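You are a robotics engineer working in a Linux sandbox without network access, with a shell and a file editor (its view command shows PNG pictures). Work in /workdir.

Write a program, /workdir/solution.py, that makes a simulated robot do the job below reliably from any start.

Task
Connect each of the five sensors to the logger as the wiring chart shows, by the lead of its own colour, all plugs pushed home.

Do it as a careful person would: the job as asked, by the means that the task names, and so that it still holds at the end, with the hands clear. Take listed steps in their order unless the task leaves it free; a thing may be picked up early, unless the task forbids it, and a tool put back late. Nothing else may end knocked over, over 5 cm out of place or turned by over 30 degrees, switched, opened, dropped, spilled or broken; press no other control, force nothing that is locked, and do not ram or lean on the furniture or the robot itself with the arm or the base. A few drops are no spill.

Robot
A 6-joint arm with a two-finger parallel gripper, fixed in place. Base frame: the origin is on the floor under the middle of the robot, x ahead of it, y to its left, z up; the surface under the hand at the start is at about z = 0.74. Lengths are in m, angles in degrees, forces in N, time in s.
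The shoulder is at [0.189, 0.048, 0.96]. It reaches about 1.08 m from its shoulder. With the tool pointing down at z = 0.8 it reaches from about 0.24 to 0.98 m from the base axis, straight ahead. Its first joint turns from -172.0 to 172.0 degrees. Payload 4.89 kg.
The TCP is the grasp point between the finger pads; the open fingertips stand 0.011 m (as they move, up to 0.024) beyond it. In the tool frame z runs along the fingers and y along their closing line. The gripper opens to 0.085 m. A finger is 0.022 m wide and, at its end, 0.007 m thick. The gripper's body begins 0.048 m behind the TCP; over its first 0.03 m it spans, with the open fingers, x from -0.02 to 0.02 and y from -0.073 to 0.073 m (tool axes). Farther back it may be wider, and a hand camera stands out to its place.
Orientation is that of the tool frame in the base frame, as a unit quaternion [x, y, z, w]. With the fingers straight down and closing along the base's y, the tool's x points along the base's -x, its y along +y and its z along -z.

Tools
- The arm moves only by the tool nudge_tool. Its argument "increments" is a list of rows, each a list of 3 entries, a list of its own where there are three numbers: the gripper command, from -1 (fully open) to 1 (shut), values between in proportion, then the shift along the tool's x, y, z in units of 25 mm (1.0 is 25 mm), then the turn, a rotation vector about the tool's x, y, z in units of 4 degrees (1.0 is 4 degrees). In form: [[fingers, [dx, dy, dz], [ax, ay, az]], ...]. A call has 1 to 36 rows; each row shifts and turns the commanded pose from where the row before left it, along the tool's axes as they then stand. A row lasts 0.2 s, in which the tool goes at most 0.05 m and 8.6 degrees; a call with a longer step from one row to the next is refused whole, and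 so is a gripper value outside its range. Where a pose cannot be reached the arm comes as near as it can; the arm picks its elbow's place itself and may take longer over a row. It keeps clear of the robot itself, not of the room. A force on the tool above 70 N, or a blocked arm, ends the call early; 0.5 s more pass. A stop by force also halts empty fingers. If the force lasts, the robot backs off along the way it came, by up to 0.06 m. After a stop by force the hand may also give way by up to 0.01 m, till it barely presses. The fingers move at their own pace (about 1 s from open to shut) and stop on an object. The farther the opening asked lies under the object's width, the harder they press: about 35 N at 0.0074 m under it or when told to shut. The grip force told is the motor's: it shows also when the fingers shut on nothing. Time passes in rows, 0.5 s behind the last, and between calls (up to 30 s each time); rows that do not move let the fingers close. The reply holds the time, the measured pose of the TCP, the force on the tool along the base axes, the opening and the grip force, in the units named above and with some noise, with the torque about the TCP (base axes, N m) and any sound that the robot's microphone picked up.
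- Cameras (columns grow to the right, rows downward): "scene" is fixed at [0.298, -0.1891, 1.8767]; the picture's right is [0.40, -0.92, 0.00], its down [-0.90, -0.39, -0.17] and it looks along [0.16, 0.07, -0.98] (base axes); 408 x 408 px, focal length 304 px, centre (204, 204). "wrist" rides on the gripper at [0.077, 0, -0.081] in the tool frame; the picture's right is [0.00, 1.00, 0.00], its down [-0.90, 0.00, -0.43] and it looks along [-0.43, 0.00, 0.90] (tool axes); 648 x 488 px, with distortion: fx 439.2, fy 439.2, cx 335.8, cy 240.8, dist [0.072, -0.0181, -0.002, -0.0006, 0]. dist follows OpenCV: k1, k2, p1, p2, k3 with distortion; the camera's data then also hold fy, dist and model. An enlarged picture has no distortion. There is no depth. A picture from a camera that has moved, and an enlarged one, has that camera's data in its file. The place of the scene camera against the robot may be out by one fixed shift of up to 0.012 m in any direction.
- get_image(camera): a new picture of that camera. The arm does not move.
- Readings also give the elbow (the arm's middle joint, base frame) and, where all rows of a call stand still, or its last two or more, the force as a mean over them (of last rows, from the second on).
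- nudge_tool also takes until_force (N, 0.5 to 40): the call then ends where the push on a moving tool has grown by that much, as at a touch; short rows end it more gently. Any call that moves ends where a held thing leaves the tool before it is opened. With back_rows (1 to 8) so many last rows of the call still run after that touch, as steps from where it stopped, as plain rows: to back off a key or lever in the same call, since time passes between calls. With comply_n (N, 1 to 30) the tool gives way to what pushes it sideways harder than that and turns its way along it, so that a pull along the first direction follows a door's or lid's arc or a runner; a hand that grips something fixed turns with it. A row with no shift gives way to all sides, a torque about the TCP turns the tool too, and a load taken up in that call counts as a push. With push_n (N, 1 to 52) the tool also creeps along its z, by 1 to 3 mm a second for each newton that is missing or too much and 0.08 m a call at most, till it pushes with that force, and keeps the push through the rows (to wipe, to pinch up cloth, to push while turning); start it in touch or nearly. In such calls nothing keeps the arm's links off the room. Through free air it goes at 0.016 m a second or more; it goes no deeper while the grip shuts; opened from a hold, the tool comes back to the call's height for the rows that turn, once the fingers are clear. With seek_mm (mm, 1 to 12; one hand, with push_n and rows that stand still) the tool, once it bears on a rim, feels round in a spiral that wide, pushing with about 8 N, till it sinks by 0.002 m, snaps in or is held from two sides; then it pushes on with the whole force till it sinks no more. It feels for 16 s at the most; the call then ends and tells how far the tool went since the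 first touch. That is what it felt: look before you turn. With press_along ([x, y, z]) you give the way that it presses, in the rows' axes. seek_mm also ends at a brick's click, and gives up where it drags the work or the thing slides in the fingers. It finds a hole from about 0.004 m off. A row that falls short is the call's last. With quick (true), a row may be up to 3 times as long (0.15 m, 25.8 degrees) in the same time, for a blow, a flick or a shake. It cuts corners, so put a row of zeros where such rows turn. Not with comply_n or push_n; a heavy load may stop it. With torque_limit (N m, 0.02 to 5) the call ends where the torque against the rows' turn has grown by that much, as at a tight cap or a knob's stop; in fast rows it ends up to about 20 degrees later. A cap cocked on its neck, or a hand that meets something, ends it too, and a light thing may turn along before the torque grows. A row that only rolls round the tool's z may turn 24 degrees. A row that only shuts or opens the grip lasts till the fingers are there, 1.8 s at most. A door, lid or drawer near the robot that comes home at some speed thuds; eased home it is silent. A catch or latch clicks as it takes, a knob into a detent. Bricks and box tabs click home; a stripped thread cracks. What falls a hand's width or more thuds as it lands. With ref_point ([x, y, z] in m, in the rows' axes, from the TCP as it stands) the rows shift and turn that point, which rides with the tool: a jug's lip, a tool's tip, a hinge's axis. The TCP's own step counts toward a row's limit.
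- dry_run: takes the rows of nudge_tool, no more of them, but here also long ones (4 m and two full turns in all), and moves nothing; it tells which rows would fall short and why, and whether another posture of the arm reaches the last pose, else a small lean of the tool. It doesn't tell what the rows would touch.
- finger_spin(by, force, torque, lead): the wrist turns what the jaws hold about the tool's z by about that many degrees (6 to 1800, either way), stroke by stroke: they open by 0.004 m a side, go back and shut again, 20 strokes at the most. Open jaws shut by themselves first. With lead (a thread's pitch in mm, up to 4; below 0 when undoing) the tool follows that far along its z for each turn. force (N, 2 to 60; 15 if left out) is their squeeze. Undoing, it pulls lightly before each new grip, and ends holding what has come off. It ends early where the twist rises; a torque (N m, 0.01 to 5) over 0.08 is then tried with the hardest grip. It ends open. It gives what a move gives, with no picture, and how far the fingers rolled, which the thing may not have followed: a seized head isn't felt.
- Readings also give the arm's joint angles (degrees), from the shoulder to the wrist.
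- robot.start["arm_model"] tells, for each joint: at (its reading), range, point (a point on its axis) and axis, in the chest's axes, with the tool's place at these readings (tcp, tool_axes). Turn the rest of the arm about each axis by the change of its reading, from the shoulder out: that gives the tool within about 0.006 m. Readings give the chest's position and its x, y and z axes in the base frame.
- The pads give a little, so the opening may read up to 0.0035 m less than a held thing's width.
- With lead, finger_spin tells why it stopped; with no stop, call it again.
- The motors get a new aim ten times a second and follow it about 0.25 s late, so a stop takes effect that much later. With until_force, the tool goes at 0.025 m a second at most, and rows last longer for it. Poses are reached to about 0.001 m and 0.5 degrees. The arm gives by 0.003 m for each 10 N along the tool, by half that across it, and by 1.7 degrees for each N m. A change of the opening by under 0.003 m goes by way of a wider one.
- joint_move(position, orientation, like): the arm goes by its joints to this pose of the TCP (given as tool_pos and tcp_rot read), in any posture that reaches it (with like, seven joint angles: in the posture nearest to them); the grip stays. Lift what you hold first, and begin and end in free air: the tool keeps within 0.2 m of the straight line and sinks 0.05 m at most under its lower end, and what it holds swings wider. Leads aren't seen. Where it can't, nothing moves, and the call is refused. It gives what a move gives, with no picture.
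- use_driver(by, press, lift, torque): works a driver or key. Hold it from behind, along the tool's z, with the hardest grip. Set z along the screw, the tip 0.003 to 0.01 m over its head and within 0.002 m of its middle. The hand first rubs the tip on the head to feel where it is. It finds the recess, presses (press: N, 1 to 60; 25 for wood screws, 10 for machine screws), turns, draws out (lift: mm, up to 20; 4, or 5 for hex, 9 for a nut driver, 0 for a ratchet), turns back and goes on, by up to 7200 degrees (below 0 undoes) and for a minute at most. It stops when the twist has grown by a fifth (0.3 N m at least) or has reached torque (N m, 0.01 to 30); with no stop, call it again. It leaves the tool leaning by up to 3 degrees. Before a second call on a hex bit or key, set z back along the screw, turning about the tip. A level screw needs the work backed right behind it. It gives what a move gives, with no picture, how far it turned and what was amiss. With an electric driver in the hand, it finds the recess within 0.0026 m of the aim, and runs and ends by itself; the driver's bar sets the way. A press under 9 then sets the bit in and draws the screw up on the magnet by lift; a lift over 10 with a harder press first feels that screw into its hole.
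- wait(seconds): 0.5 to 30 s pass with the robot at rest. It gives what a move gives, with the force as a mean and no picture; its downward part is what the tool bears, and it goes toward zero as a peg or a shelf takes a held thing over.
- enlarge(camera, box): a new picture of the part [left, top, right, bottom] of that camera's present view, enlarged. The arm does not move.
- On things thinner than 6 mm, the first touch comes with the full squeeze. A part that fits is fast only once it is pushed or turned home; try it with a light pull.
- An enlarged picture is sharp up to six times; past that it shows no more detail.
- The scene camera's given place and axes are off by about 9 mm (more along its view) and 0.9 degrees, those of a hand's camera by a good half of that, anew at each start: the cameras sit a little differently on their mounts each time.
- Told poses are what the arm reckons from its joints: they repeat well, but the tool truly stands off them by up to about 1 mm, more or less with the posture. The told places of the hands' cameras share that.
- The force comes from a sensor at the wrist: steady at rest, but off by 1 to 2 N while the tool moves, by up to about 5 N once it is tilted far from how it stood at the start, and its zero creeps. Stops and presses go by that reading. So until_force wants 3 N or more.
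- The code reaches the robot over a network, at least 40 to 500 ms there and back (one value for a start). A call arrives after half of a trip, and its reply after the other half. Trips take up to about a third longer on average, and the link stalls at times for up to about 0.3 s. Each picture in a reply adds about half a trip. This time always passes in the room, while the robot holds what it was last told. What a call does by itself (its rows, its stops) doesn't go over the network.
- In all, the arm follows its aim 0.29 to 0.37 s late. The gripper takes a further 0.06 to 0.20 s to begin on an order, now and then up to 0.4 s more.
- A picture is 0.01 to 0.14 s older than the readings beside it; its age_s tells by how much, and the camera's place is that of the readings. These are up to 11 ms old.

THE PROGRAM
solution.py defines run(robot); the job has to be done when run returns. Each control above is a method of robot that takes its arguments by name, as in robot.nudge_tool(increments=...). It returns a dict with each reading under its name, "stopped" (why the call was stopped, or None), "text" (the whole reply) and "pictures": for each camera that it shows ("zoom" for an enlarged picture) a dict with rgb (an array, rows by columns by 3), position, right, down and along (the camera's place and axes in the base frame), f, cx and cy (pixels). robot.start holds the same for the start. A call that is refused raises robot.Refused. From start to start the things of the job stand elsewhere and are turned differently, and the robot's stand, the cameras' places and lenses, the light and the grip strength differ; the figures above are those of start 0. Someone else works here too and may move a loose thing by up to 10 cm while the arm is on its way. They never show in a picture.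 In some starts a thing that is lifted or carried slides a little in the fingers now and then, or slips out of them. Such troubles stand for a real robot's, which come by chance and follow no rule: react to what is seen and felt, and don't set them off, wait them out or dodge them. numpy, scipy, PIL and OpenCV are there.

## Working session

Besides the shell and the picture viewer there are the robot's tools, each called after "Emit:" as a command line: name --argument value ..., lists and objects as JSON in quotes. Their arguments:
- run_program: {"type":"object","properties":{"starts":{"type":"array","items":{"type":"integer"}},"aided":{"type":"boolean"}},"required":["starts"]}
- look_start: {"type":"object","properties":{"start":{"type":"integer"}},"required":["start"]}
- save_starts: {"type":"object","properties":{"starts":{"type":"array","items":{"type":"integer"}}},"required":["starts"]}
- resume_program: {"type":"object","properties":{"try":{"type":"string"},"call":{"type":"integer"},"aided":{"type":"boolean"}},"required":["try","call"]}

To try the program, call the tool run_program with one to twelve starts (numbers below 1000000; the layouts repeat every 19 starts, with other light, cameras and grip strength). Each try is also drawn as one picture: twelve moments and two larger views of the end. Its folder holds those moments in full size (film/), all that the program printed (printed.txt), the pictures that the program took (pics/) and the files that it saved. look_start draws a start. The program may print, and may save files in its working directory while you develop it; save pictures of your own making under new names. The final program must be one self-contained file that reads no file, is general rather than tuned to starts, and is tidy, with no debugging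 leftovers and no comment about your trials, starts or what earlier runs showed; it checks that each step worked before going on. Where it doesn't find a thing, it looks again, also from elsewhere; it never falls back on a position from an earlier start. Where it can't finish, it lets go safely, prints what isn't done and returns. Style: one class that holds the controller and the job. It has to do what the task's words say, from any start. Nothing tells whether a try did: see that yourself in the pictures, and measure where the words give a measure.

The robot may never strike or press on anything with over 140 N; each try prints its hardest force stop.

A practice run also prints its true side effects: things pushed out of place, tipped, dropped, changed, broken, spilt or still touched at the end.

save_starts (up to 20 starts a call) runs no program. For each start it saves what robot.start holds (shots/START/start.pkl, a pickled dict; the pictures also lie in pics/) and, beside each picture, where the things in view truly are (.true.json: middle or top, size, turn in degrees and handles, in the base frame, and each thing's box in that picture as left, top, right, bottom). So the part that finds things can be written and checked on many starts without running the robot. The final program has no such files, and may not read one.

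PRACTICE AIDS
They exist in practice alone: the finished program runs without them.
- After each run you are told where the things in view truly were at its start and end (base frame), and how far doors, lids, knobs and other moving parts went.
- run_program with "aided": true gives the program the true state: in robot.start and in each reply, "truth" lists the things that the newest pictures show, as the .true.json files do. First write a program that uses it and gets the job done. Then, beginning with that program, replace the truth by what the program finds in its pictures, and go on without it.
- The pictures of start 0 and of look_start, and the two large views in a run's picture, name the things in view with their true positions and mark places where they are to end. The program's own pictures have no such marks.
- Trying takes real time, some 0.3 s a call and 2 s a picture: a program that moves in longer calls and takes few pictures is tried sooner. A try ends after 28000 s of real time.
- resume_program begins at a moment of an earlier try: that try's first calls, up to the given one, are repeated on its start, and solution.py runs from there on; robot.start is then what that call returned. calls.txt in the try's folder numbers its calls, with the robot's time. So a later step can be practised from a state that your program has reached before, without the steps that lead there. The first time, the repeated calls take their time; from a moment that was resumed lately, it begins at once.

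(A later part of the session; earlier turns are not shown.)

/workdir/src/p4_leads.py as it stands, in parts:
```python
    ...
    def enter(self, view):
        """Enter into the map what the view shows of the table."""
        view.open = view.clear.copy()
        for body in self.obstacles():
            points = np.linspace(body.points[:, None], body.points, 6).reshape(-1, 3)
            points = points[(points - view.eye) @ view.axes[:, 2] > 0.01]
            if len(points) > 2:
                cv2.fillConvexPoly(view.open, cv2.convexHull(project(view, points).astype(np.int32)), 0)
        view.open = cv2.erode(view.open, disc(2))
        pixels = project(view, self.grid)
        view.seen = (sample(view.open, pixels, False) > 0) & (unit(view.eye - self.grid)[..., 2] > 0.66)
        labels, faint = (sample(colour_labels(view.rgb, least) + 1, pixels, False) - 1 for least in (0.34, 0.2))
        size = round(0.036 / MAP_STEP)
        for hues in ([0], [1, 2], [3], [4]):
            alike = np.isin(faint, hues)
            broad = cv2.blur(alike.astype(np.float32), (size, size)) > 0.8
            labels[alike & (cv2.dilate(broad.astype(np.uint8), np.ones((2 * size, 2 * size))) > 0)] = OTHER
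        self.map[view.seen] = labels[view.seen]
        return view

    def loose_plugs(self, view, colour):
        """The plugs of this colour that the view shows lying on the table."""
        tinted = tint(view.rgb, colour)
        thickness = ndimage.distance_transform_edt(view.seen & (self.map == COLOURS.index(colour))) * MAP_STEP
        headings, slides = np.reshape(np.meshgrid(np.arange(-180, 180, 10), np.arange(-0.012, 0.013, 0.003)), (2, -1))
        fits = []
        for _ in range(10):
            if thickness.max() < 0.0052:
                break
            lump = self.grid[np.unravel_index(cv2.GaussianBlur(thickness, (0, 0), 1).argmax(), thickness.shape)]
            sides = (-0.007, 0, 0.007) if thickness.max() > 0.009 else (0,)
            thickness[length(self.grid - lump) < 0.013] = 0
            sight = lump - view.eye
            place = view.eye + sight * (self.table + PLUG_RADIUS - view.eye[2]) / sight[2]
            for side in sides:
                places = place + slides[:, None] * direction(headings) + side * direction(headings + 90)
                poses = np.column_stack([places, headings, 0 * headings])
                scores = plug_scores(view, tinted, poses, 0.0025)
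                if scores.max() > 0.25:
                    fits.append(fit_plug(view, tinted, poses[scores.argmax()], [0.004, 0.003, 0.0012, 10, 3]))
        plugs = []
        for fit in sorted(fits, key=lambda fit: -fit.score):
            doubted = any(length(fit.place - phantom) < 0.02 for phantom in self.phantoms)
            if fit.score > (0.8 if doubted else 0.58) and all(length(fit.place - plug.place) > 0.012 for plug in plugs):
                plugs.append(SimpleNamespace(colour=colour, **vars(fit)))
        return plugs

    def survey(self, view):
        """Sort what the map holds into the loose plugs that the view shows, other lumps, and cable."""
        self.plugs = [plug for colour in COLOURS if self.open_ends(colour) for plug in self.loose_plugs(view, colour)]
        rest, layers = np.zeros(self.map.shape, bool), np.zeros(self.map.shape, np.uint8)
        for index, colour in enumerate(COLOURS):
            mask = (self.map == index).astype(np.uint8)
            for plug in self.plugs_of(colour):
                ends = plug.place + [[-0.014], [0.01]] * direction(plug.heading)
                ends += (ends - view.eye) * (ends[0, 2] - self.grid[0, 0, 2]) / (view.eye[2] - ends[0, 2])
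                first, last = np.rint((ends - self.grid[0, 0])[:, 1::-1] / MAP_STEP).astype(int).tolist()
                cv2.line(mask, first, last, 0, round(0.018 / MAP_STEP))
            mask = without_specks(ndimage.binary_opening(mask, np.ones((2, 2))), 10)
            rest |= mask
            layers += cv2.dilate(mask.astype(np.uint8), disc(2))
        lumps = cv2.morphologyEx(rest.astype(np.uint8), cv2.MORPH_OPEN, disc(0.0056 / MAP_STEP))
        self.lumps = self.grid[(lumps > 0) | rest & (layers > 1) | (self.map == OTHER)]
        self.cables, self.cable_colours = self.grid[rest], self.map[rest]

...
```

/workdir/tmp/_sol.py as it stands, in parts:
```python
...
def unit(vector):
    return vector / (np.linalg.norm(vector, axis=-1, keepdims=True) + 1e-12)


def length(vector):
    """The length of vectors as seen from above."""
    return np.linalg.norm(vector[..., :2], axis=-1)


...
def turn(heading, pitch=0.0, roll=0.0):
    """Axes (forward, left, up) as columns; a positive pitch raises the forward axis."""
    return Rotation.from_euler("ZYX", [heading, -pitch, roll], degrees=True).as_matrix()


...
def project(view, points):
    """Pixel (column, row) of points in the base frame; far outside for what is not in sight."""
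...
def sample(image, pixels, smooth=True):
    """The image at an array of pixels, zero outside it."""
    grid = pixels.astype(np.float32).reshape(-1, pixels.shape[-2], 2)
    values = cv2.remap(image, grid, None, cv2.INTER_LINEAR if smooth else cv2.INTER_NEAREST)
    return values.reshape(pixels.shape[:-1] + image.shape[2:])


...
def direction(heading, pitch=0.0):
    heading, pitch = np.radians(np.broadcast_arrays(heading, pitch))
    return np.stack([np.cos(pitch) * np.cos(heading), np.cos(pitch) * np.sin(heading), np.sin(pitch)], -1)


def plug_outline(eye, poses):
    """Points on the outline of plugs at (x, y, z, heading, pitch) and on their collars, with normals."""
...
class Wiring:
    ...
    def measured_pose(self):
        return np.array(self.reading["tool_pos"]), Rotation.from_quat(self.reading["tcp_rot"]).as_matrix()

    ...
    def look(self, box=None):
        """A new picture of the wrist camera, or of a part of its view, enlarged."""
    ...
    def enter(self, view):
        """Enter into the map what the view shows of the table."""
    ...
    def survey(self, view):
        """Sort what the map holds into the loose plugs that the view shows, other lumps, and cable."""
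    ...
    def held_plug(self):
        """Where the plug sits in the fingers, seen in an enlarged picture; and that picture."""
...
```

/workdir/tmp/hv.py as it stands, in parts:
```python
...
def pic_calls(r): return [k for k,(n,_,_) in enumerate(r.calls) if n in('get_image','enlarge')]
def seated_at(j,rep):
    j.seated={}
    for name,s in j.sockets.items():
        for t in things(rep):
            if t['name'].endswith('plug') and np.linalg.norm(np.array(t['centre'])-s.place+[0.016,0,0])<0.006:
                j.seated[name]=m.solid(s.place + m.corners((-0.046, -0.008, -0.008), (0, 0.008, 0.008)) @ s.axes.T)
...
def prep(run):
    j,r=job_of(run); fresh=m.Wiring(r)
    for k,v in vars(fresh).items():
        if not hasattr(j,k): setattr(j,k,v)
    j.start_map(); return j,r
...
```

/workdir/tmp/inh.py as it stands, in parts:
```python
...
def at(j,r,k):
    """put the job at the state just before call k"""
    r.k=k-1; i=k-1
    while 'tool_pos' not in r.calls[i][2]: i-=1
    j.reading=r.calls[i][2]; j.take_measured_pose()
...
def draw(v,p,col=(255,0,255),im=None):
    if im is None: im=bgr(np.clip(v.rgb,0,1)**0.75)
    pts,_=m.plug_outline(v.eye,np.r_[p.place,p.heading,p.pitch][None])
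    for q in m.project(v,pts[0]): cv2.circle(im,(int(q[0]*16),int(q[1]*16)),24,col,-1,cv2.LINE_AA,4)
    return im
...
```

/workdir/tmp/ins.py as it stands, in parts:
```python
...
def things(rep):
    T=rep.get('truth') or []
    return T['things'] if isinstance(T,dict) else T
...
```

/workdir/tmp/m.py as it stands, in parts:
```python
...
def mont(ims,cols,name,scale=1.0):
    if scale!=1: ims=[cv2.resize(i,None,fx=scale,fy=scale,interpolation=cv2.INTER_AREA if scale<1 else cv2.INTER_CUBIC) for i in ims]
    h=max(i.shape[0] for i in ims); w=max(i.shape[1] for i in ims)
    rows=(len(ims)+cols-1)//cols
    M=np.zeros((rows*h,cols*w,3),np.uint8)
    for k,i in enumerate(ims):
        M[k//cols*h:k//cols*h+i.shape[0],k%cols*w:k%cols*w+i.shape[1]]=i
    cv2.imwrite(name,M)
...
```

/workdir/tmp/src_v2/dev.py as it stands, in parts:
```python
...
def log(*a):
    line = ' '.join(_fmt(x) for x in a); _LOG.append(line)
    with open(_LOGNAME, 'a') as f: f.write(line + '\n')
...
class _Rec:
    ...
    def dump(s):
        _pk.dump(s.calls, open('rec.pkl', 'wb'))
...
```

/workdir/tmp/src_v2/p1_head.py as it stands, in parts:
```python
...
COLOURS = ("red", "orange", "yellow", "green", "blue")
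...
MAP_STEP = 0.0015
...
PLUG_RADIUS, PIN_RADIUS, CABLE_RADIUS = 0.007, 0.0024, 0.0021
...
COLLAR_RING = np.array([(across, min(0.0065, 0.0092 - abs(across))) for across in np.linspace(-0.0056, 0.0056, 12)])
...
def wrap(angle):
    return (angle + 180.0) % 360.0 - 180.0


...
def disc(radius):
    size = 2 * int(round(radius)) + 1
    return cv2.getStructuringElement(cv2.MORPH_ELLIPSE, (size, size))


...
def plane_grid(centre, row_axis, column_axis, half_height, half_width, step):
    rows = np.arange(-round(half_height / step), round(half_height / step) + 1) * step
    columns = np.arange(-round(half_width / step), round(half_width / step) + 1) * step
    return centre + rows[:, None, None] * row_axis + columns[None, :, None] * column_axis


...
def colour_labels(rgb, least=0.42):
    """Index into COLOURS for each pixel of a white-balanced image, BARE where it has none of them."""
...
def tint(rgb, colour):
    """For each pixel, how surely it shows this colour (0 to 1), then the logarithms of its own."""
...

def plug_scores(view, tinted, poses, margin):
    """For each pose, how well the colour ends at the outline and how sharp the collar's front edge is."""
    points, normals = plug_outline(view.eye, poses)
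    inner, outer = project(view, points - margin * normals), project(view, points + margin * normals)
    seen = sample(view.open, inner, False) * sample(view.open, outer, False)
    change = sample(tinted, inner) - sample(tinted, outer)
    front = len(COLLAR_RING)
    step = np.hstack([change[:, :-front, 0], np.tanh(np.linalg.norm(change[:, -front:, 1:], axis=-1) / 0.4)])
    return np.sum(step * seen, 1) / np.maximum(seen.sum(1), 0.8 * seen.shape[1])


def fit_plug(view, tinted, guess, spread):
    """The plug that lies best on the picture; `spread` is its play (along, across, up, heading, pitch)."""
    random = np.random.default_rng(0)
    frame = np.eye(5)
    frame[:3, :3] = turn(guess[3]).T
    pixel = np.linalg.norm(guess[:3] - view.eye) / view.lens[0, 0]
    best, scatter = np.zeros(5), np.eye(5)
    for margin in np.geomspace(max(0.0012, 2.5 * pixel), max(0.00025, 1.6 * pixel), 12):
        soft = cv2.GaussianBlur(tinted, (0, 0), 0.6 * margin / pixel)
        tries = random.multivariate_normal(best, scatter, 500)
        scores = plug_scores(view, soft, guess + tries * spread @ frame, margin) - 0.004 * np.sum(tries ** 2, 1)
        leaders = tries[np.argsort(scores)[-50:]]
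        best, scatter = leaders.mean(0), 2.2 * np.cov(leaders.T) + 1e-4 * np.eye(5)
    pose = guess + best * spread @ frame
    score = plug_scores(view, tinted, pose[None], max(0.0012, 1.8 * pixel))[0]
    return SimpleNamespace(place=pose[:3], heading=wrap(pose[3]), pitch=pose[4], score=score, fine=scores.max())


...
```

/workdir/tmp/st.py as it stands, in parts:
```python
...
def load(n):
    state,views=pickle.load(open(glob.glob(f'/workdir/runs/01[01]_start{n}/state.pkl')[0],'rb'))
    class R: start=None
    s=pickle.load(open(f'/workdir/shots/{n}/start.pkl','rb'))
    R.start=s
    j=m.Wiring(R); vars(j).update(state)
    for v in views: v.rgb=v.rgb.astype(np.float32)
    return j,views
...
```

```bash
cd /workdir/tmp && cat > t8.py <<'EOF'
from hv import *
j,r=prep('014_start21'); print(j.shoulder)
for t in things(r.calls[0][2])[:4]: print(t)
# slide of the plug in the fingers between the two enlarged pictures
import re,glob
for f in sorted(glob.glob('/workdir/runs/014*/log.txt')):
    o=[np.array(x.split(),float)*1000 for x in re.findall(r'held_plug .*?offset=\[(.*?)\]',open(f).read())]
    t=[np.array(x.split(),float) for x in re.findall(r'held_plug .*?tilt=\[(.*?)\]',open(f).read())]
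    print(f.split('/')[3],' '.join(f'{a[0]:.0f}/{a[2]:.0f}/{b[1]:.0f}' for a,b in zip(o,t)))
EOF
python3 t8.py
```

```text
[ 0.0601 -0.0001  0.9601]
{'name': 'red lead', 'centre': [0.665, 0.223, 0.743], 'corners': [[0.783, 0.186, 0.747], [0.792, 0.232, 0.747], [0.562, 0.254, 0.744], [0.559, 0.221, 0.747]], 'top_z': 0.747}
{'name': 'red plug', 'centre': [0.815, 0.227, 0.747], 'size': [0.014, 0.014, 0.052], 'yaw': -101.0, 'tilt': 90, 'foot_top_z': [0.74, 0.754]}
{'name': 'red plug', 'centre': [0.807, 0.185, 0.747], 'size': [0.014, 0.014, 0.052], 'yaw': -94.0, 'tilt': 90, 'foot_top_z': [0.74, 0.754]}
{'name': 'blue lead', 'centre': [0.815, -0.466, 0.746], 'corners': [[0.752, -0.541, 0.745], [0.928, -0.414, 0.747], [0.901, -0.38, 0.747], [0.723, -0.494, 0.747]], 'top_z': 0.749}
014_start10 0/-16/1 0/-16/1 -0/-16/1 -1/-16/1 -1/-19/-1 -1/-18/-2 0/-15/1 -0/-15/1 -0/-15/1 0/-16/2 -1/-16/1 -0/-16/2 -0/-15/1 -0/-15/1 0/-15/1 -0/-15/1 0/-17/3 1/-18/4 -0/-17/2 0/-17/3
014_start20 -0/-16/2 -0/-16/1 -0/-16/1 -0/-16/1 -0/-16/1 1/-17/2 0/-16/1 0/-16/2 -0/-16/0 -0/-16/0 -0/-18/2 -1/-18/1 1/-20/2 -0/-18/1 0/-18/2 0/-18/3 0/-18/2 1/-18/3 -1/-19/-1 -1/-20/1 2/-20/2 -3/-16/3 -3/-16/3 20/-19/-1 16/-13/-7 2/-19/5 1/-18/3
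014_start21 -0/-18/1 1/-20/3 -0/-18/1 0/-19/2 0/-21/1 -1/-21/3 -0/-18/1 -0/-18/1 0/-18/1 0/-18/1 -1/-18/0 1/-17/1 -9/-12/-23 -9/-12/-23 -0/-16/-9 1/-18/-4 1/-19/2 2/-20/4
014_start22 1/-18/1 1/-19/2 1/-19/1 0/-18/1 1/-18/2 0/-17/1 0/-17/2 -1/-17/4 2/-19/3 2/-19/3 -0/-18/4 0/-18/5 0/-18/1 -0/-17/1 0/-18/1 0/-17/1 0/-17/1 0/-17/1 0/-18/1 -1/-17/0 2/-19/2 2/-19/3 1/-19/3 1/-20/3
014_start23 -0/-18/3 -0/-18/3 -0/-14/3 -0/-14/2 -0/-14/2 -0/-13/2 -1/-14/2 -0/-14/1 -0/-16/4 -1/-16/4 1/-14/2 -0/-13/2 -1/-14/2 -1/-14/2 -0/-15/3 0/-14/3 0/-15/3 0/-15/3 -1/-16/4 -0/-16/4
014_start24 1/-16/0 2/-17/1 1/-16/1 1/-17/1 1/-16/1 1/-16/1 1/-16/1 0/-15/0 0/-17/1 -0/-16/0 2/-16/1 2/-16/0 -0/-15/4 1/-16/1 1/-17/2 -0/-16/0 1/-17/2 -0/-18/2 0/-19/3 0/-18/2 1/-18/3
014_start25 0/-21/2 -1/-19/0 -8/-20/-0 -8/-19/-1 -1/-17/3 -1/-18/3 -4/-14/-12 -3/-14/-13 0/-18/2 0/-18/2 -2/-18/1 -3/-16/3 -0/-17/1 0/-18/2 -0/-17/3 0/-17/7 -0/-17/1 -0/-17/1 0/-17/1 -0/-16/0 -0/-19/2 -0/-19/2 0/-18/3 0/-19/3
014_start26 0/-18/2 0/-18/2 1/-18/2 0/-17/6 0/-17/-1 1/-17/2 1/-17/2 1/-17/1 0/-17/2 0/-16/4 0/-17/2 0/-17/2 4/-17/0 5/-18/1 -4/-17/0 -3/-18/1 1/-19/2 2/-19/3 1/-19/3 1/-20/3
```

```bash
cd /workdir && awk '/#72 /,/#79 /' runs/014_start21/log.txt | cut -c1-230; echo; awk '/#138 /,/#158 /' runs/014_start22/log.txt | cut -c1-170; echo; cd tmp; cat > t9.py <<'EOF'
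from hv import *
for n in (10,20,21,22,23,24,25,26):
    j,r=prep(f'014_start{n}'); T=[t['centre'] for t in things(r.calls[-1][2])]
    print(n,(j.mount[:3]*1000).round(1),np.degrees(j.mount[3:]).round(2),j.table.round(4),j.sockets['red'].place,j.sockets[5].place)
EOF
python3 t9.py
```

```text
    #72 nudge_tool 4  t 100.3 [0.8129 0.2278 0.8142] F [-0.22  0.1   0.6 ] op 0.0305 0 
    #73 nudge_tool 10 {until_force:4} t 103 [0.8126 0.2279 0.7694] F [-0.1  0.   0.5] op 0.0305 0 
    #74 nudge_tool 7 {until_force:4} t 105.1 [0.8128 0.2279 0.7635] F [-0.5  0.2  0.9] op 0.0305 0 stopped in row 7: the force on the tool changed by as much as was asked; the commanded pose now lies on the row's line, as far alon
    #75 nudge_tool 2  t 106.2 [0.8128 0.2279 0.7644] F [-0.7  0.4  0.2] op 0.0305 0.1 
    #76 nudge_tool 1  t 107.8 [0.8128 0.2279 0.7644] F [-0.55  0.25  0.08] op 0.0135 39.4 
    #77 nudge_tool 3  t 109.1 [0.8127 0.228  0.804 ] F [-0.7  0.  -0.1] op 0 7.4 
PRINT Trouble: the lead slipped out of the fingers.
    #78 nudge_tool 1  t 110.4 [0.8124 0.2279 0.8039] F [-0.5   0.42  0.11] op 0.014 0.1 
    #79 nudge_tool 3  t 111.7 [0.8126 0.2272 0.8603] F [-0.3  0.4 -0.1] op 0.014 0.1 

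    #138 nudge_tool 3  t 221.7 [ 0.5482 -0.3247  0.8412] F [0.  0.2 0. ] op 0.0149 29.6 
    #139 nudge_tool 3  t 223.1 [ 0.547  -0.2595  0.8413] F [ 0.1  0.2 -0.4] op 0.0149 29.8 
    #140 nudge_tool 3  t 224.6 [ 0.5459 -0.1941  0.8404] F [-0.1 -0.1 -0.6] op 0.0149 29.8 
    #141 nudge_tool 2  t 225.8 [ 0.5866 -0.1943  0.8418] F [-0.3  0.7 -0.6] op 0.0149 29.5 
    #142 nudge_tool 2  t 227.1 [ 0.5942 -0.1938  0.8076] F [-0.1  0.4  0.1] op 0.0149 30 
> insert [{place=[ 0.6406 -0.194   0.7895] heading=-0.04773}] 
    #143 nudge_tool 2  t 228.3 [ 0.5942 -0.1938  0.8078] F [-0.2  0.4  0. ] op 0.0149 30.3 
    #144 enlarge pic30
< held_plug [] = [{place=[ 0.5948 -0.1932  0.7905] heading=0.05582 pitch=0.7916 score=0.9224 offset=[ 0.0005  0.0006 -0.0173] tilt=[0.1035 0.7916 0.    ]}, <view 30>] (0.
    #145 nudge_tool 4  t 230.6 [ 0.603  -0.1941  0.8054] F [-0.29  0.4  -0.32] op 0.0149 29.5 
< line_up [{place=[ 0.6406 -0.194   0.7895] heading=-0.04773}] = [ 0.6101 -0.1943  0.8055] (0.3s)
    #146 nudge_tool 6  t 232.6 [ 0.6142 -0.1943  0.8058] F [-4.05  1.58  2.22] op 0.0149 29.8 
    #147 nudge_tool 5  t 234.4 [ 0.6184 -0.1941  0.8054] F [-26.17   1.91   5.5 ] op 0.0149 29.9 
< press [[ 1.     -0.0008 -0.    ], [-0.29  0.4  -0.32], 24, 0.007] = True (0.0s)
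    #148 nudge_tool 10  t 237.3 [ 0.5945 -0.1942  0.8051] F [ 0.07  0.33 -0.17] op 0.0149 29.6 
< insert  = False (0.3s)
> insert [{place=[ 0.6406 -0.194   0.7895] heading=-0.04773}] 
    #149 nudge_tool 2  t 238.5 [ 0.5945 -0.1942  0.8051] F [ 0.13  0.34 -0.19] op 0.0149 30.2 
    #150 enlarge pic31
< held_plug [] = [{place=[ 0.5944 -0.1935  0.788 ] heading=0.3102 pitch=2.185 score=0.9415 offset=[ 0.      0.0007 -0.0171] tilt=[0.3579 2.1853 0.    ]}, <view 31>] (0.3s
    #151 nudge_tool 4  t 240.8 [ 0.6025 -0.1948  0.8048] F [-0.18  0.24 -0.21] op 0.0149 29.7 
< line_up [{place=[ 0.6406 -0.194   0.7895] heading=-0.04773}] = [ 0.6106 -0.1944  0.8045] (0.3s)
    #152 nudge_tool 6  t 242.9 [ 0.6151 -0.1939  0.8046] F [-4.14  1.97  1.02] op 0.0149 30.2 
    #153 nudge_tool 5  t 244.7 [ 0.6188 -0.1937  0.8047] F [-27.2    3.08   4.59] op 0.0149 29.2 
< press [[ 1.     -0.0008 -0.    ], [-0.18  0.24 -0.21], 24, 0.007] = True (0.0s)
    #154 nudge_tool 11  t 247.7 [ 0.5951 -0.194   0.8047] F [ 0.13  0.3  -0.32] op 0.0149 29.6 
< insert  = False (0.3s)
> insert [{place=[ 0.6406 -0.194   0.7895] heading=-0.04773}] 
    #155 nudge_tool 2  t 249 [ 0.5952 -0.194   0.8047] F [ 0.11  0.35 -0.21] op 0.0149 30.1 
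    #156 enlarge pic32
< held_plug [] = [{place=[ 0.5945 -0.1935  0.7876] heading=-0.1296 pitch=3.829 score=0.9367 offset=[-0.0007  0.0006 -0.0171] tilt=[-0.0819  3.8291  0.    ]}, <view 32>] (
    #157 nudge_tool 4  t 251.2 [ 0.603  -0.1941  0.8038] F [-0.2   0.31 -0.18] op 0.0149 29.7 
< line_up [{place=[ 0.6406 -0.194   0.7895] heading=-0.04773}] = [ 0.6114 -0.194   0.8039] (0.3s)
    #158 nudge_tool 6  t 253.3 [ 0.6158 -0.1941  0.8044] F [-4.3   0.47  1.54] op 0.0149 29.5 

10 [3.2 1.9 1.3] [-0.67 -0.33  0.06] 0.74 [0.6395 0.1191 0.7876] [ 0.6385 -0.3017  0.7882]
20 [-0.7  4.   4. ] [ 0.61  0.83 -0.03] 0.7402 [ 0.4887 -0.0314  0.7881] [ 0.4899 -0.4521  0.788 ]
21 [-0.9 -0.5 -3. ] [ 0.05 -0.08 -0.06] 0.7404 [0.6904 0.117  0.7893] [ 0.6902 -0.3018  0.7881]
22 [ 3.1  4.1 -4.3] [0.3  0.5  0.07] 0.741 [0.6411 0.0682 0.7891] [ 0.6405 -0.3515  0.7895]
23 [6.8 2.3 6.9] [-0.03 -0.14  0.09] 0.7401 [ 0.5407 -0.0304  0.7883] [ 0.5391 -0.4533  0.788 ]
24 [0.3 5.2 1.1] [ 0.52 -0.14  0.01] 0.7398 [0.5405 0.0196 0.7888] [ 0.5398 -0.4006  0.7878]
25 [ 0.6 -5.   2.1] [ 0.32 -0.31 -0.08] 0.7407 [0.5894 0.1182 0.7878] [ 0.59   -0.3019  0.7888]
26 [ 1.6 -3.7 -6.9] [0.27 0.35 0.01] 0.7401 [0.5388 0.0677 0.7894] [ 0.5392 -0.3517  0.7887]
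```

```bash
cd /workdir/tmp && cat > t10.py <<'EOF'
from hv import *
ims=[]
for n in sys.argv[1:]:
    j,r=prep(n); E=[]
    for k,(name,kw,rep) in enumerate(r.calls):
        if name!='enlarge': continue
        at(j,r,k); tool,ax=j.measured_pose(); hand=ax*[-1,1,-1]
        pl=[t for t in things(rep) if t['name'].endswith('plug') and np.linalg.norm(np.array(t['centre'])-tool)<0.032]
        if not pl: continue
        t=pl[0]; j.hold=m.SimpleNamespace(colour=t['name'].split()[0])
        try: p,v=j.held_plug()
        except m.Trouble as e: continue
        true=(np.array(t['centre'])-tool)@hand; mid=p.offset+0.004*m.direction(*p.tilt[:2])
        E.append(np.r_[(mid-true)*1000,p.pitch-(t['tilt']-90),true*1000])
        if len(E)==2: ims.append(draw(v,p)[:,130:520])
    print(n,len(E),'err',np.median(E,0).round(1),'sd',np.std(E,0).round(1),j.told_eye.round(4),(j.mount[:3]*1e3).round(1))
ims.append(cv2.imread(sorted([f for f in glob.glob('/workdir/runs/014_start22/pics/*.png') if '/000_' not in f],key=lambda f:int(f.split('/')[-1].split('_')[0]))[29])[:,130:520])
mont(ims,5,'m.jpg')
EOF
python3 t10.py 014_start10 014_start20 014_start21 014_start22 014_start23 014_start24 014_start25 014_start26; awk '/#55 /,/#68 /' ../runs/014_start23/log.txt | cut -c1-330
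```

```text
014_start10 20 err [ -1.2   0.8   1.6   1.    5.   -0.5 -17.3] sd [0.8 0.4 0.8 0.7 0.8 0.4 1. ] [ 0.077   0.0003 -0.0823] [3.2 1.9 1.3]
014_start20 27 err [ -0.3   0.1   1.    1.1   4.2  -0.1 -17.7] sd [1.  0.3 1.1 1.2 5.1 0.2 1.3] [ 0.077  -0.0002 -0.0819] [-0.7  4.   4. ]
014_start21 18 err [  1.2  -0.6  -0.3   0.8   2.5   0.4 -17.4] sd [1.5 0.4 1.6 2.  2.2 0.3 1.7] [ 0.0763  0.0001 -0.082 ] [-0.9 -0.5 -3. ]
014_start22 24 err [  2.    0.8   0.4   1.    2.3  -0.2 -18.4] sd [0.7 0.5 0.9 0.9 0.7 0.4 0.5] [ 0.0769  0.0004 -0.0822] [ 3.1  4.1 -4.3]
014_start23 20 err [ -1.3   0.4   3.6   2.1   5.   -0.1 -17.8] sd [0.5 0.3 0.6 0.8 0.6 0.3 1.3] [ 0.0765  0.0001 -0.0819] [6.8 2.3 6.9]
014_start24 21 err [  1.6   1.5   0.9   0.8   3.3  -0.9 -17.5] sd [0.9 0.4 0.9 1.  1.2 0.4 0.4] [ 0.0767 -0.     -0.0823] [0.3 5.2 1.1]
014_start25 24 err [ -0.3   0.5   1.3   1.2   3.7  -0.6 -18.5] sd [1.1 0.5 1.2 1.4 1.9 0.5 1.5] [ 0.0764 -0.0003 -0.0821] [ 0.6 -5.   2.1]
014_start26 20 err [  0.6  -0.1  -0.1   1.7   3.7   0.1 -17.3] sd [0.8 0.3 0.9 0.9 2.  0.3 0.4] [ 0.0773 -0.0003 -0.0823] [ 1.6 -3.7 -6.9]
    #55 nudge_tool 2  t 80.2 [ 0.4946 -0.0298  0.8062] F [-0.9 -0.5  0.2] op 0.014 42.3 
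    #56 enlarge pic19
< held_plug [] = [{place=[ 0.4945 -0.0296  0.7878] heading=-1.447 pitch=3.001 score=0.9604 offset=[-0.0002  0.0001 -0.0184] tilt=[-0.8701  3.0013  0.    ]}, <view 19>] (0.3s)
    #57 nudge_tool 4  t 82.3 [ 0.5026 -0.032   0.8062] F [-0.58 -0.41 -0.33] op 0.014 41.9 
< line_up [{place=[ 0.5407 -0.0304  0.7883] heading=-0.5764}] = [ 0.511  -0.0316  0.806 ] (0.3s)
    #58 nudge_tool 6  t 84.2 [ 0.5108 -0.032   0.8062] F [-17.01  -0.92   3.17] op 0.014 41.8 
> seek [[ 0.9999 -0.0101 -0.    ]] 
    #59 nudge_tool 2 {push_n:16, seek_mm:5, press_along:[-0.9998, -0.0001157, -0.01797]} t 89 [ 0.5189 -0.0318  0.8082] F [-9.63 -1.02  1.12] op 0.014 42.9 the tool went since the first touch: [0.0081, 0.0002, 0.002] | heard: snap | stopped in row 2: it sank and bears again, or is held from two sides; the commanded pose is now t
    #60 nudge_tool 4  t 90.6 [ 0.5192 -0.0318  0.8085] F [-16.07  -0.85   4.21] op 0.014 41.7 
    #61 nudge_tool 4  t 92.2 [ 0.5188 -0.0319  0.8082] F [ 0.75  0.33 -0.89] op 0.014 41.7 
    #62 nudge_tool 3  t 93.5 [ 0.5188 -0.0318  0.8081] F [ 2.91 -1.12 -1.26] op 0.014 42 
    #63 nudge_tool 3  t 94.9 [ 0.5187 -0.0318  0.8081] F [ 5.41 -0.43 -2.1 ] op 0.014 41.9 
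< press [[ 0.9999 -0.0101 -0.    ], [-0.58 -0.41 -0.33], -5, -0.0035] = True (0.0s)
    #64 nudge_tool 4  t 96.5 [ 0.519  -0.0317  0.8084] F [-9.35 -1.13  1.95] op 0.014 42.2 
    #65 nudge_tool 3  t 97.9 [ 0.5193 -0.0317  0.8086] F [-17.65  -2.27   4.11] op 0.014 41.7 
    #66 nudge_tool 3  t 99.3 [ 0.5194 -0.0318  0.8087] F [-21.92  -1.41   5.09] op 0.0137 41.7 
< press [[ 0.9999 -0.0101 -0.    ], [-0.58 -0.41 -0.33], 21, 0.007] = True (0.0s)
    #67 nudge_tool 4  t 100.9 [ 0.5188 -0.0318  0.8082] F [ 3.  -1.4 -1.7] op 0.0137 41.7 
< insert  = True (0.4s)
    #68 nudge_tool 1  t 102.3 [ 0.5173 -0.0317  0.8079] F [ 0.74 -0.58 -0.49] op 0.0238 0 
```

View /workdir/tmp/m.jpg

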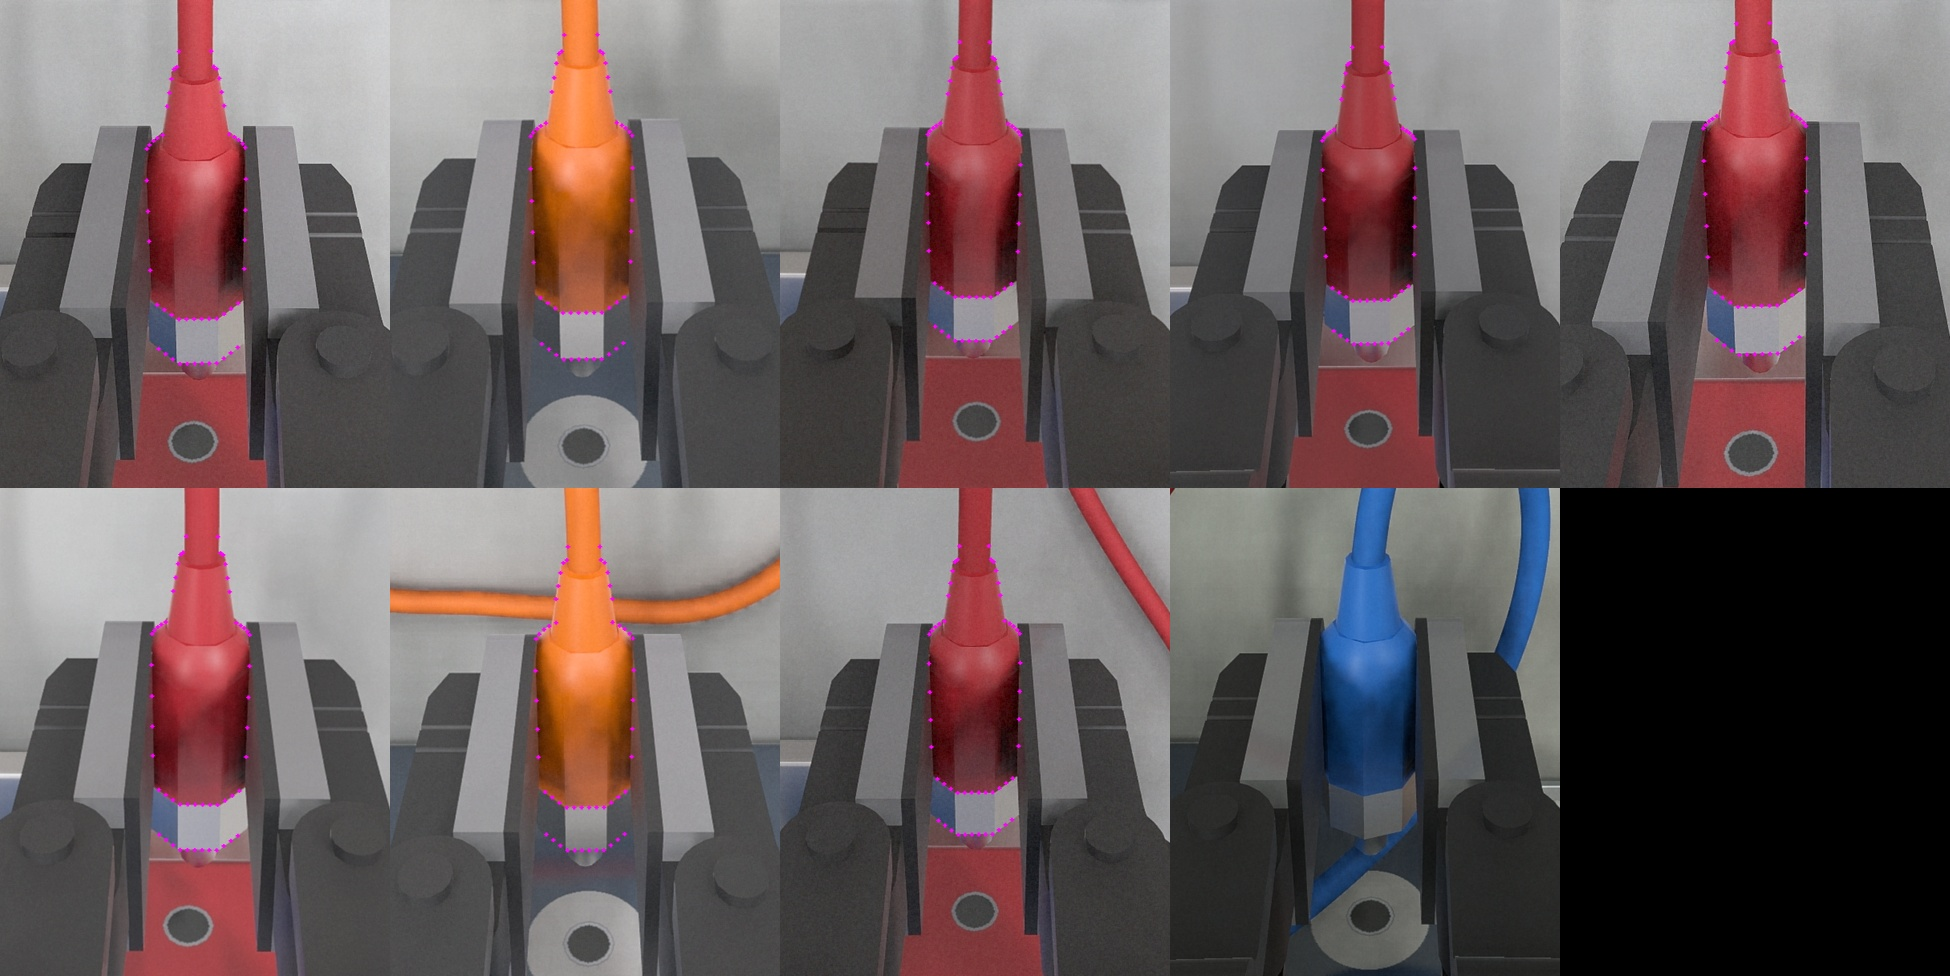

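```bash
cd /workdir/tmp && cat > mkset.py <<'EOF'
"""mkset.py RUNS: views with hard loose plugs -> sets/RUN.pkl (indices only)"""
from hv import *
import os
def loose(j,rep):
    out=[]
    for t in things(rep):
        if not t['name'].endswith('plug'): continue
        c=np.array(t['centre'])
        if any(np.linalg.norm(c-s.place+[0.016,0,0])<0.008 for s in j.sockets.values()) or c[2]<0.74 or c[2]>0.78: continue
        out.append((t['name'].split()[0],c,t['yaw']+90,t['tilt']-90))
    return out
def cases(run):
    j,r=prep(run); P=pic_calls(r); last=None; seen=[]
    for i,k in enumerate(P):
        if r.calls[k][0]!='get_image' or i<15: continue
        L=loose(j,r.calls[k][2])
        if not L: continue
        at(j,r,k); key=np.r_[j.aim,j.angles/500,np.sum([l[1] for l in L],0)]
        if any(np.abs(key-s).max()<0.004 for s in seen): continue
        seen.append(key); yield j,r,i+1,k,L
def judge(j,r,k,L):
    at(j,r,k); seated_at(j,r.calls[k][2]); j.map[:]=m.UNSEEN; j.phantoms=[]
    v=j.enter(j.look()); j.ports=j.ports; j.survey(v); res=[]; found=list(j.plugs)
    for col,c,h,p in L:
        px=m.project(v,np.array([c+s*m.direction(h) for s in(-.026,0,.026)]))
        vis=m.sample(v.open,px[None],False).all() and m.unit(v.eye-c)[2]>0.68
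        mine=[f for f in found if f.colour==col and m.length(f.place+.004*m.direction(f.heading)-c)<0.012]
        if mine:
            f=min(mine,key=lambda f:m.length(f.place+.004*m.direction(f.heading)-c)); found=[g for g in found if g is not f]
            e=(f.place+.004*m.direction(f.heading)-c)@m.turn(h)*1000
            res.append(('hit',col,c,p,f.score,e,(f.heading-h+90)%180-90,f.pitch))
        elif vis: res.append(('miss',col,c,p))
    res+=[('false',f.colour,f.place,0,f.score) for f in found]
    return v,res
if __name__=='__main__':
    out=[]
    for run in sys.argv[2:]:
        for j,r,i,k,L in cases(run):
            v,res=judge(j,r,k,L); out+=[(run,i,v.eye[2]<1.05)+x for x in res]
    pickle.dump(out,open(sys.argv[1],'wb'))
EOF
cat > rep.py <<'EOF'
import pickle,sys,numpy as np
R=sum([pickle.load(open(f,'rb')) for f in sys.argv[2:]],[])
for close in(True,False):
    S=[x for x in R if x[2]==close]; H=[x for x in S if x[3]=='hit']
    E=np.array([np.r_[x[8],x[9]] for x in H])
    print('close' if close else 'far',{k:sum(x[3]==k for x in S) for k in('hit','miss','false')},'sd',E.std(0).round(1),'p95',np.percentile(abs(E),95,0).round(1),'score p5/50',np.percentile([x[7] for x in H],[5,50]).round(2))
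    if sys.argv[1]=='v':
        print('  miss',' '.join(f'{x[0][2]}.{x[0][9:]}/{x[1]}{x[4][0]}z{(x[5][2]-.747)*1000:.0f}' for x in S if x[3]=='miss'))
        print('  false',' '.join(f'{x[0][2]}.{x[0][9:]}/{x[1]}{x[4][0]}:{x[7]:.2f}' for x in S if x[3]=='false'))
EOF
export OMP_NUM_THREADS=1 OPENBLAS_NUM_THREADS=1
time (python3 mkset.py a.pkl 014_start20 014_start22 014_start24 014_start26 & python3 mkset.py b.pkl 014_start21 014_start25 014_start23 014_start10; wait); python3 rep.py v a.pkl b.pkl
```

```text
close {'hit': 252, 'miss': 6, 'false': 3} sd [1.1 0.9 1.3 6.6] p95 [2.2 2.  2.8 3.9] score p5/50 [0.71 0.88]
  miss 4.20/37yz0 4.20/159rz1 4.20/161rz1 4.21/80gz0 4.21/80gz3 4.25/28oz0
  false 4.20/159r:0.69 4.20/161r:0.68 4.10/28b:0.60
far {'hit': 370, 'miss': 13, 'false': 10} sd [1.6 1.3 2.2 8.7] p95 [3.2 2.8 1.8 7.9] score p5/50 [0.7  0.86]
  miss 4.20/235rz0 4.21/48bz0 4.21/69gz0 4.21/79gz0 4.21/89gz0 4.21/95gz0 4.21/108gz0 4.21/109gz0 4.25/24rz0 4.25/24oz0 4.25/25oz0 4.25/50rz0 4.25/52rz0
  false 4.20/16g:0.66 4.20/235r:0.64 4.22/27b:0.58 4.24/39g:0.69 4.26/28o:0.74 4.26/44g:0.66 4.21/20o:0.62 4.23/32b:0.59 4.23/41g:0.63 4.10/31g:0.58
real	1m54.961s
user	3m22.877s
sys	0m8.369s
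```

```bash
cd /workdir/tmp && cat > hard.py <<'EOF'
"""hard.py: crops around the hard cases with the fits"""
from mkset import *
C=[('20',37),('20',159),('21',80),('25',28),('21',48),('21',69),('21',79),('25',24),('25',50),('21',53),('10',28),('20',47),('20',16),('26',28),('24',39)]
ims=[]
for n,i in C:
    j,r=prep('014_start'+n); k=pic_calls(r)[i-1]; L=loose(j,r.calls[k][2]); v,res=judge(j,r,k,L)
    im=bgr(np.clip(v.rgb,0,1)**.8); bad=[x for x in res if x[0]!='hit'] or sorted(res,key=lambda x:x[4])
    q=np.clip(m.project(v,bad[0][2]),(100,100),(548,388)); w=100 if v.eye[2]<1.05 else 50
    x,y=q.astype(int); im=cv2.resize(im[y-w:y+w,x-w:x+w],(400,400),interpolation=cv2.INTER_CUBIC)
    for p in j.plugs:
        for u in (m.project(v,m.plug_outline(v.eye,np.r_[p.place,p.heading,p.pitch][None])[0][0])-[x-w-.5,y-w-.5])*200/w:
            cv2.circle(im,(int(u[0]),int(u[1])),1,(255,0,255),-1)
    cv2.putText(im,f'{n}/{i}',(5,30),0,1.0,(0,255,255),2); ims.append(im)
    print(n,i,[(x[0],x[1][0])+((round(x[4],2),) if len(x)>4 else ()) for x in res])
mont(ims,5,'m.jpg',0.95)
EOF
python3 hard.py | sed 's/np.float64//g'
```

```text
20 37 [('miss', 'y')]
20 159 [('miss', 'r'), ('false', 'r', (0.69))]
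21 80 [('miss', 'g'), ('miss', 'g')]
25 28 [('miss', 'o')]
21 48 [('miss', 'b'), ('hit', 'b', (0.74)), ('hit', 'g', (0.83))]
21 69 [('hit', 'b', (0.83)), ('hit', 'b', (0.92)), ('hit', 'g', (0.82)), ('miss', 'g')]
21 79 [('miss', 'g'), ('hit', 'g', (0.78))]
25 24 [('hit', 'r', (0.87)), ('miss', 'r'), ('miss', 'o')]
25 50 [('hit', 'r', (0.85)), ('miss', 'r'), ('hit', 'o', (0.88))]
21 53 [('hit', 'b', (0.88)), ('hit', 'g', (0.85))]
10 28 [('hit', 'o', (0.93)), ('hit', 'o', (0.84)), ('false', 'b', (0.6))]
20 47 [('hit', 'y', (0.82))]
20 16 [('hit', 'b', (0.87)), ('hit', 'b', (0.91)), ('hit', 'g', (0.69)), ('hit', 'o', (0.84)), ('hit', 'o', (0.85)), ('false', 'g', (0.66))]
26 28 [('hit', 'b', (0.91)), ('hit', 'b', (0.87)), ('hit', 'g', (0.83)), ('hit', 'g', (0.85)), ('hit', 'o', (0.72)), ('false', 'o', (0.74))]
24 39 [('hit', 'b', (0.87)), ('hit', 'b', (0.71)), ('hit', 'o', (0.89)), ('false', 'g', (0.69))]
```

View /workdir/tmp/m.jpg

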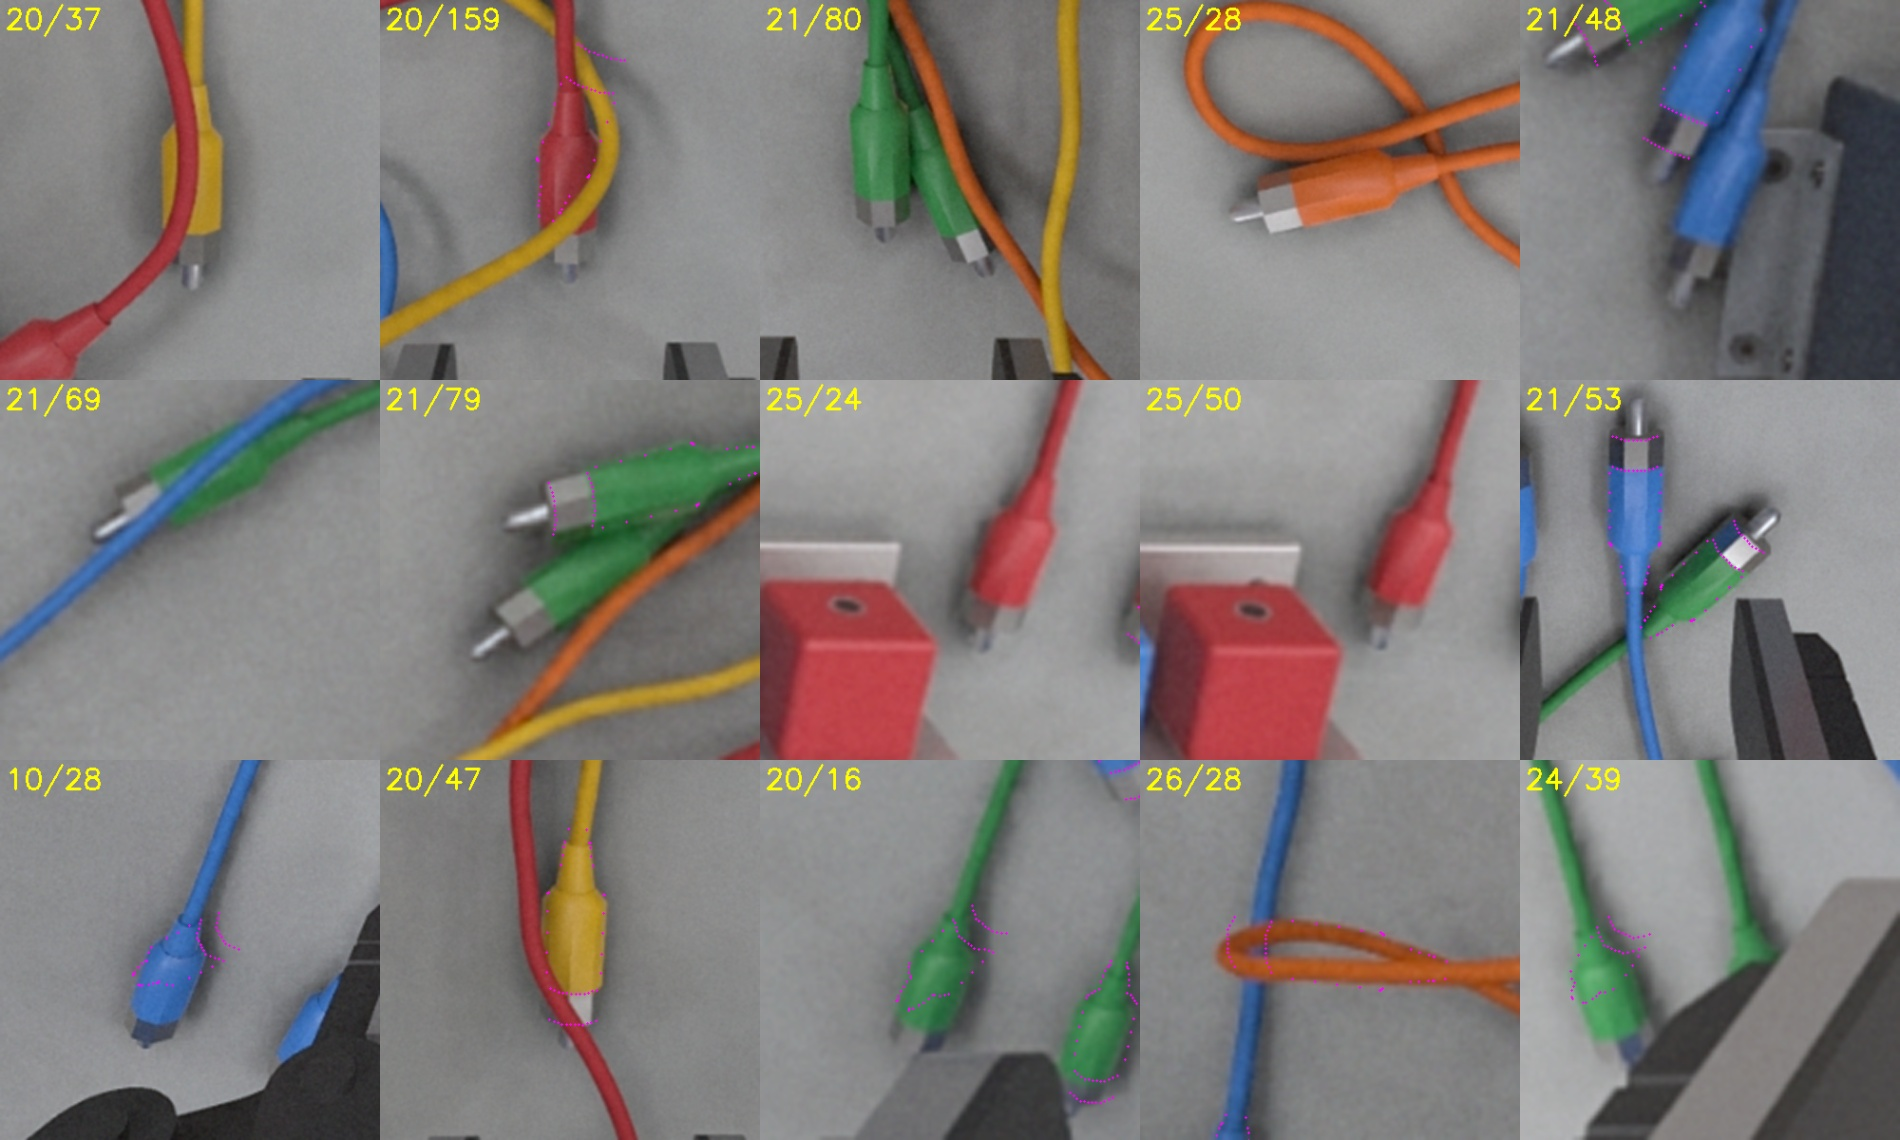

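```bash
cd /workdir && python3 - <<'EOF'
p='src/p1_head.py'; s=open(p).read()
old=s[s.index('def plug_scores('):s.index('def fit_plug(')]
new='''def plug_scores(view, tinted, poses, margin):
    """For each pose, how well the colour ends or changes its shade at the outline, and how sharp the collar is."""
    points, normals = plug_outline(view.eye, poses)
    inner, outer = project(view, points - margin * normals), project(view, points + margin * normals)
    seen = sample(view.open, inner, False) * sample(view.open, outer, False)
    inside, outside = sample(tinted, inner), sample(tinted, outer)
    edge = np.tanh(np.linalg.norm((inside - outside)[..., 1:], axis=-1) / 0.4)
    step = inside[..., 0] - outside[..., 0] + 0.6 * edge * np.minimum(inside[..., 0], outside[..., 0]) ** 2
    step[:, -len(COLLAR_RING):] = edge[:, -len(COLLAR_RING):]
    return np.sum(step * seen, 1) / np.maximum(seen.sum(1), 0.72 * seen.shape[1])


'''
s=s.replace(old,new)
open(p,'w').write(s)
p='src/p4_leads.py'; s=open(p).read()
s=s.replace("alike = np.isin(faint, hues)\n","alike = np.isin(faint, hues) & view.seen\n")
old=s[s.index('    def loose_plugs('):s.index('    def survey(')]
new='''    def loose_plugs(self, view, colour):
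        """The plugs of this colour that the view shows lying on the table, even if other leads cross them."""
        index, tinted, labels = COLOURS.index(colour), tint(view.rgb, colour), colour_labels(view.rgb)
        foreign = cv2.morphologyEx(((labels >= 0) & (labels != index)).astype(np.uint8), cv2.MORPH_OPEN, disc(1))
        view = SimpleNamespace(**{**vars(view), "open": view.open * (1 - foreign)})
        own = cv2.morphologyEx((self.map == index).astype(np.uint8), cv2.MORPH_CLOSE, disc(0.0045 / MAP_STEP))
        thickness = ndimage.distance_transform_edt(view.seen & (own > 0) & (self.map >= 0)) * MAP_STEP
        headings, slides = np.reshape(np.meshgrid(np.arange(-180, 180, 10), np.arange(-0.012, 0.013, 0.003)), (2, -1))
        fits = []
        for _ in range(10):
            if thickness.max() < 0.005:
                break
            lump = self.grid[np.unravel_index(cv2.GaussianBlur(thickness, (0, 0), 1).argmax(), thickness.shape)]
            thickness[length(self.grid - lump) < 0.013] = 0
            sight = lump - view.eye
            place = view.eye + sight * (self.table + PLUG_RADIUS - view.eye[2]) / sight[2]
            poses = np.vstack([np.column_stack([place + slides[:, None] * direction(headings)
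                                                + side * direction(headings + 90), headings, 0 * headings])
                               for side in np.linspace(-0.0075, 0.0075, 7)])
            scores = plug_scores(view, tinted, poses, 0.002)
            least = max(0.25, 0.75 * scores.max())
            for _ in range(3):
                if scores.max() > least:
                    best = poses[scores.argmax()]
                    fits.append(fit_plug(view, tinted, best, [0.003, 0.002, 0.0015, 8, 3]))
                    scores[(np.abs(wrap(poses[:, 3] - best[3])) < 45) & (length(poses - best) < 0.011)] = 0
        plugs = []
        for fit in sorted(fits, key=lambda fit: -fit.score):
            body = project(view, plane_grid(fit.place, *turn(fit.heading).T[:2], 0.009, 0.003, 0.0015))
            filled = np.mean(sample(tinted, body)[..., 0] + sample(foreign, body, False) > 0.5) > 0.85
            if filled and fit.score > 0.58 and all(length(fit.place - plug.place) > 0.012 for plug in plugs):
                plugs.append(SimpleNamespace(colour=colour, **vars(fit)))
        return [plug for plug in plugs if sum(length(plug.place - phantom) < 0.02 for phantom in self.phantoms) < 2]

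'''
s=s.replace(old,new)
open(p,'w').write(s)
EOF
cd tmp; export OMP_NUM_THREADS=1 OPENBLAS_NUM_THREADS=1; time python3 hard.py | sed 's/np.float64//g'
```

```text
20 37 [('hit', 'y', (0.86))]
20 159 [('hit', 'r', (0.71))]
21 80 [('hit', 'g', (0.66)), ('hit', 'g', (0.74))]
25 28 [('hit', 'o', (0.79))]
21 48 [('miss', 'b'), ('hit', 'b', (0.81)), ('hit', 'g', (0.82)), ('false', 'b', (0.63)), ('false', 'b', (0.6))]
21 69 [('hit', 'b', (0.84)), ('hit', 'b', (0.92)), ('hit', 'g', (0.81)), ('miss', 'g')]
21 79 [('hit', 'g', (0.63)), ('hit', 'g', (0.8))]
25 24 [('hit', 'r', (0.86)), ('hit', 'r', (0.85)), ('hit', 'o', (0.75))]
25 50 [('hit', 'r', (0.85)), ('hit', 'r', (0.86)), ('hit', 'o', (0.9))]
21 53 [('hit', 'b', (0.9)), ('hit', 'g', (0.82))]
10 28 [('hit', 'b', (0.64)), ('hit', 'o', (0.93)), ('hit', 'o', (0.85))]
20 47 [('hit', 'y', (0.87))]
20 16 [('hit', 'b', (0.87)), ('hit', 'b', (0.91)), ('hit', 'g', (0.77)), ('hit', 'g', (0.73)), ('hit', 'o', (0.85)), ('hit', 'o', (0.86))]
26 28 [('hit', 'b', (0.92)), ('hit', 'b', (0.85)), ('hit', 'g', (0.83)), ('hit', 'g', (0.85)), ('hit', 'o', (0.78)), ('false', 'b', (0.63))]
24 39 [('hit', 'b', (0.87)), ('hit', 'b', (0.8)), ('hit', 'g', (0.59)), ('hit', 'o', (0.88))]
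real	0m19.773s
user	0m19.385s
sys	0m0.659s
```

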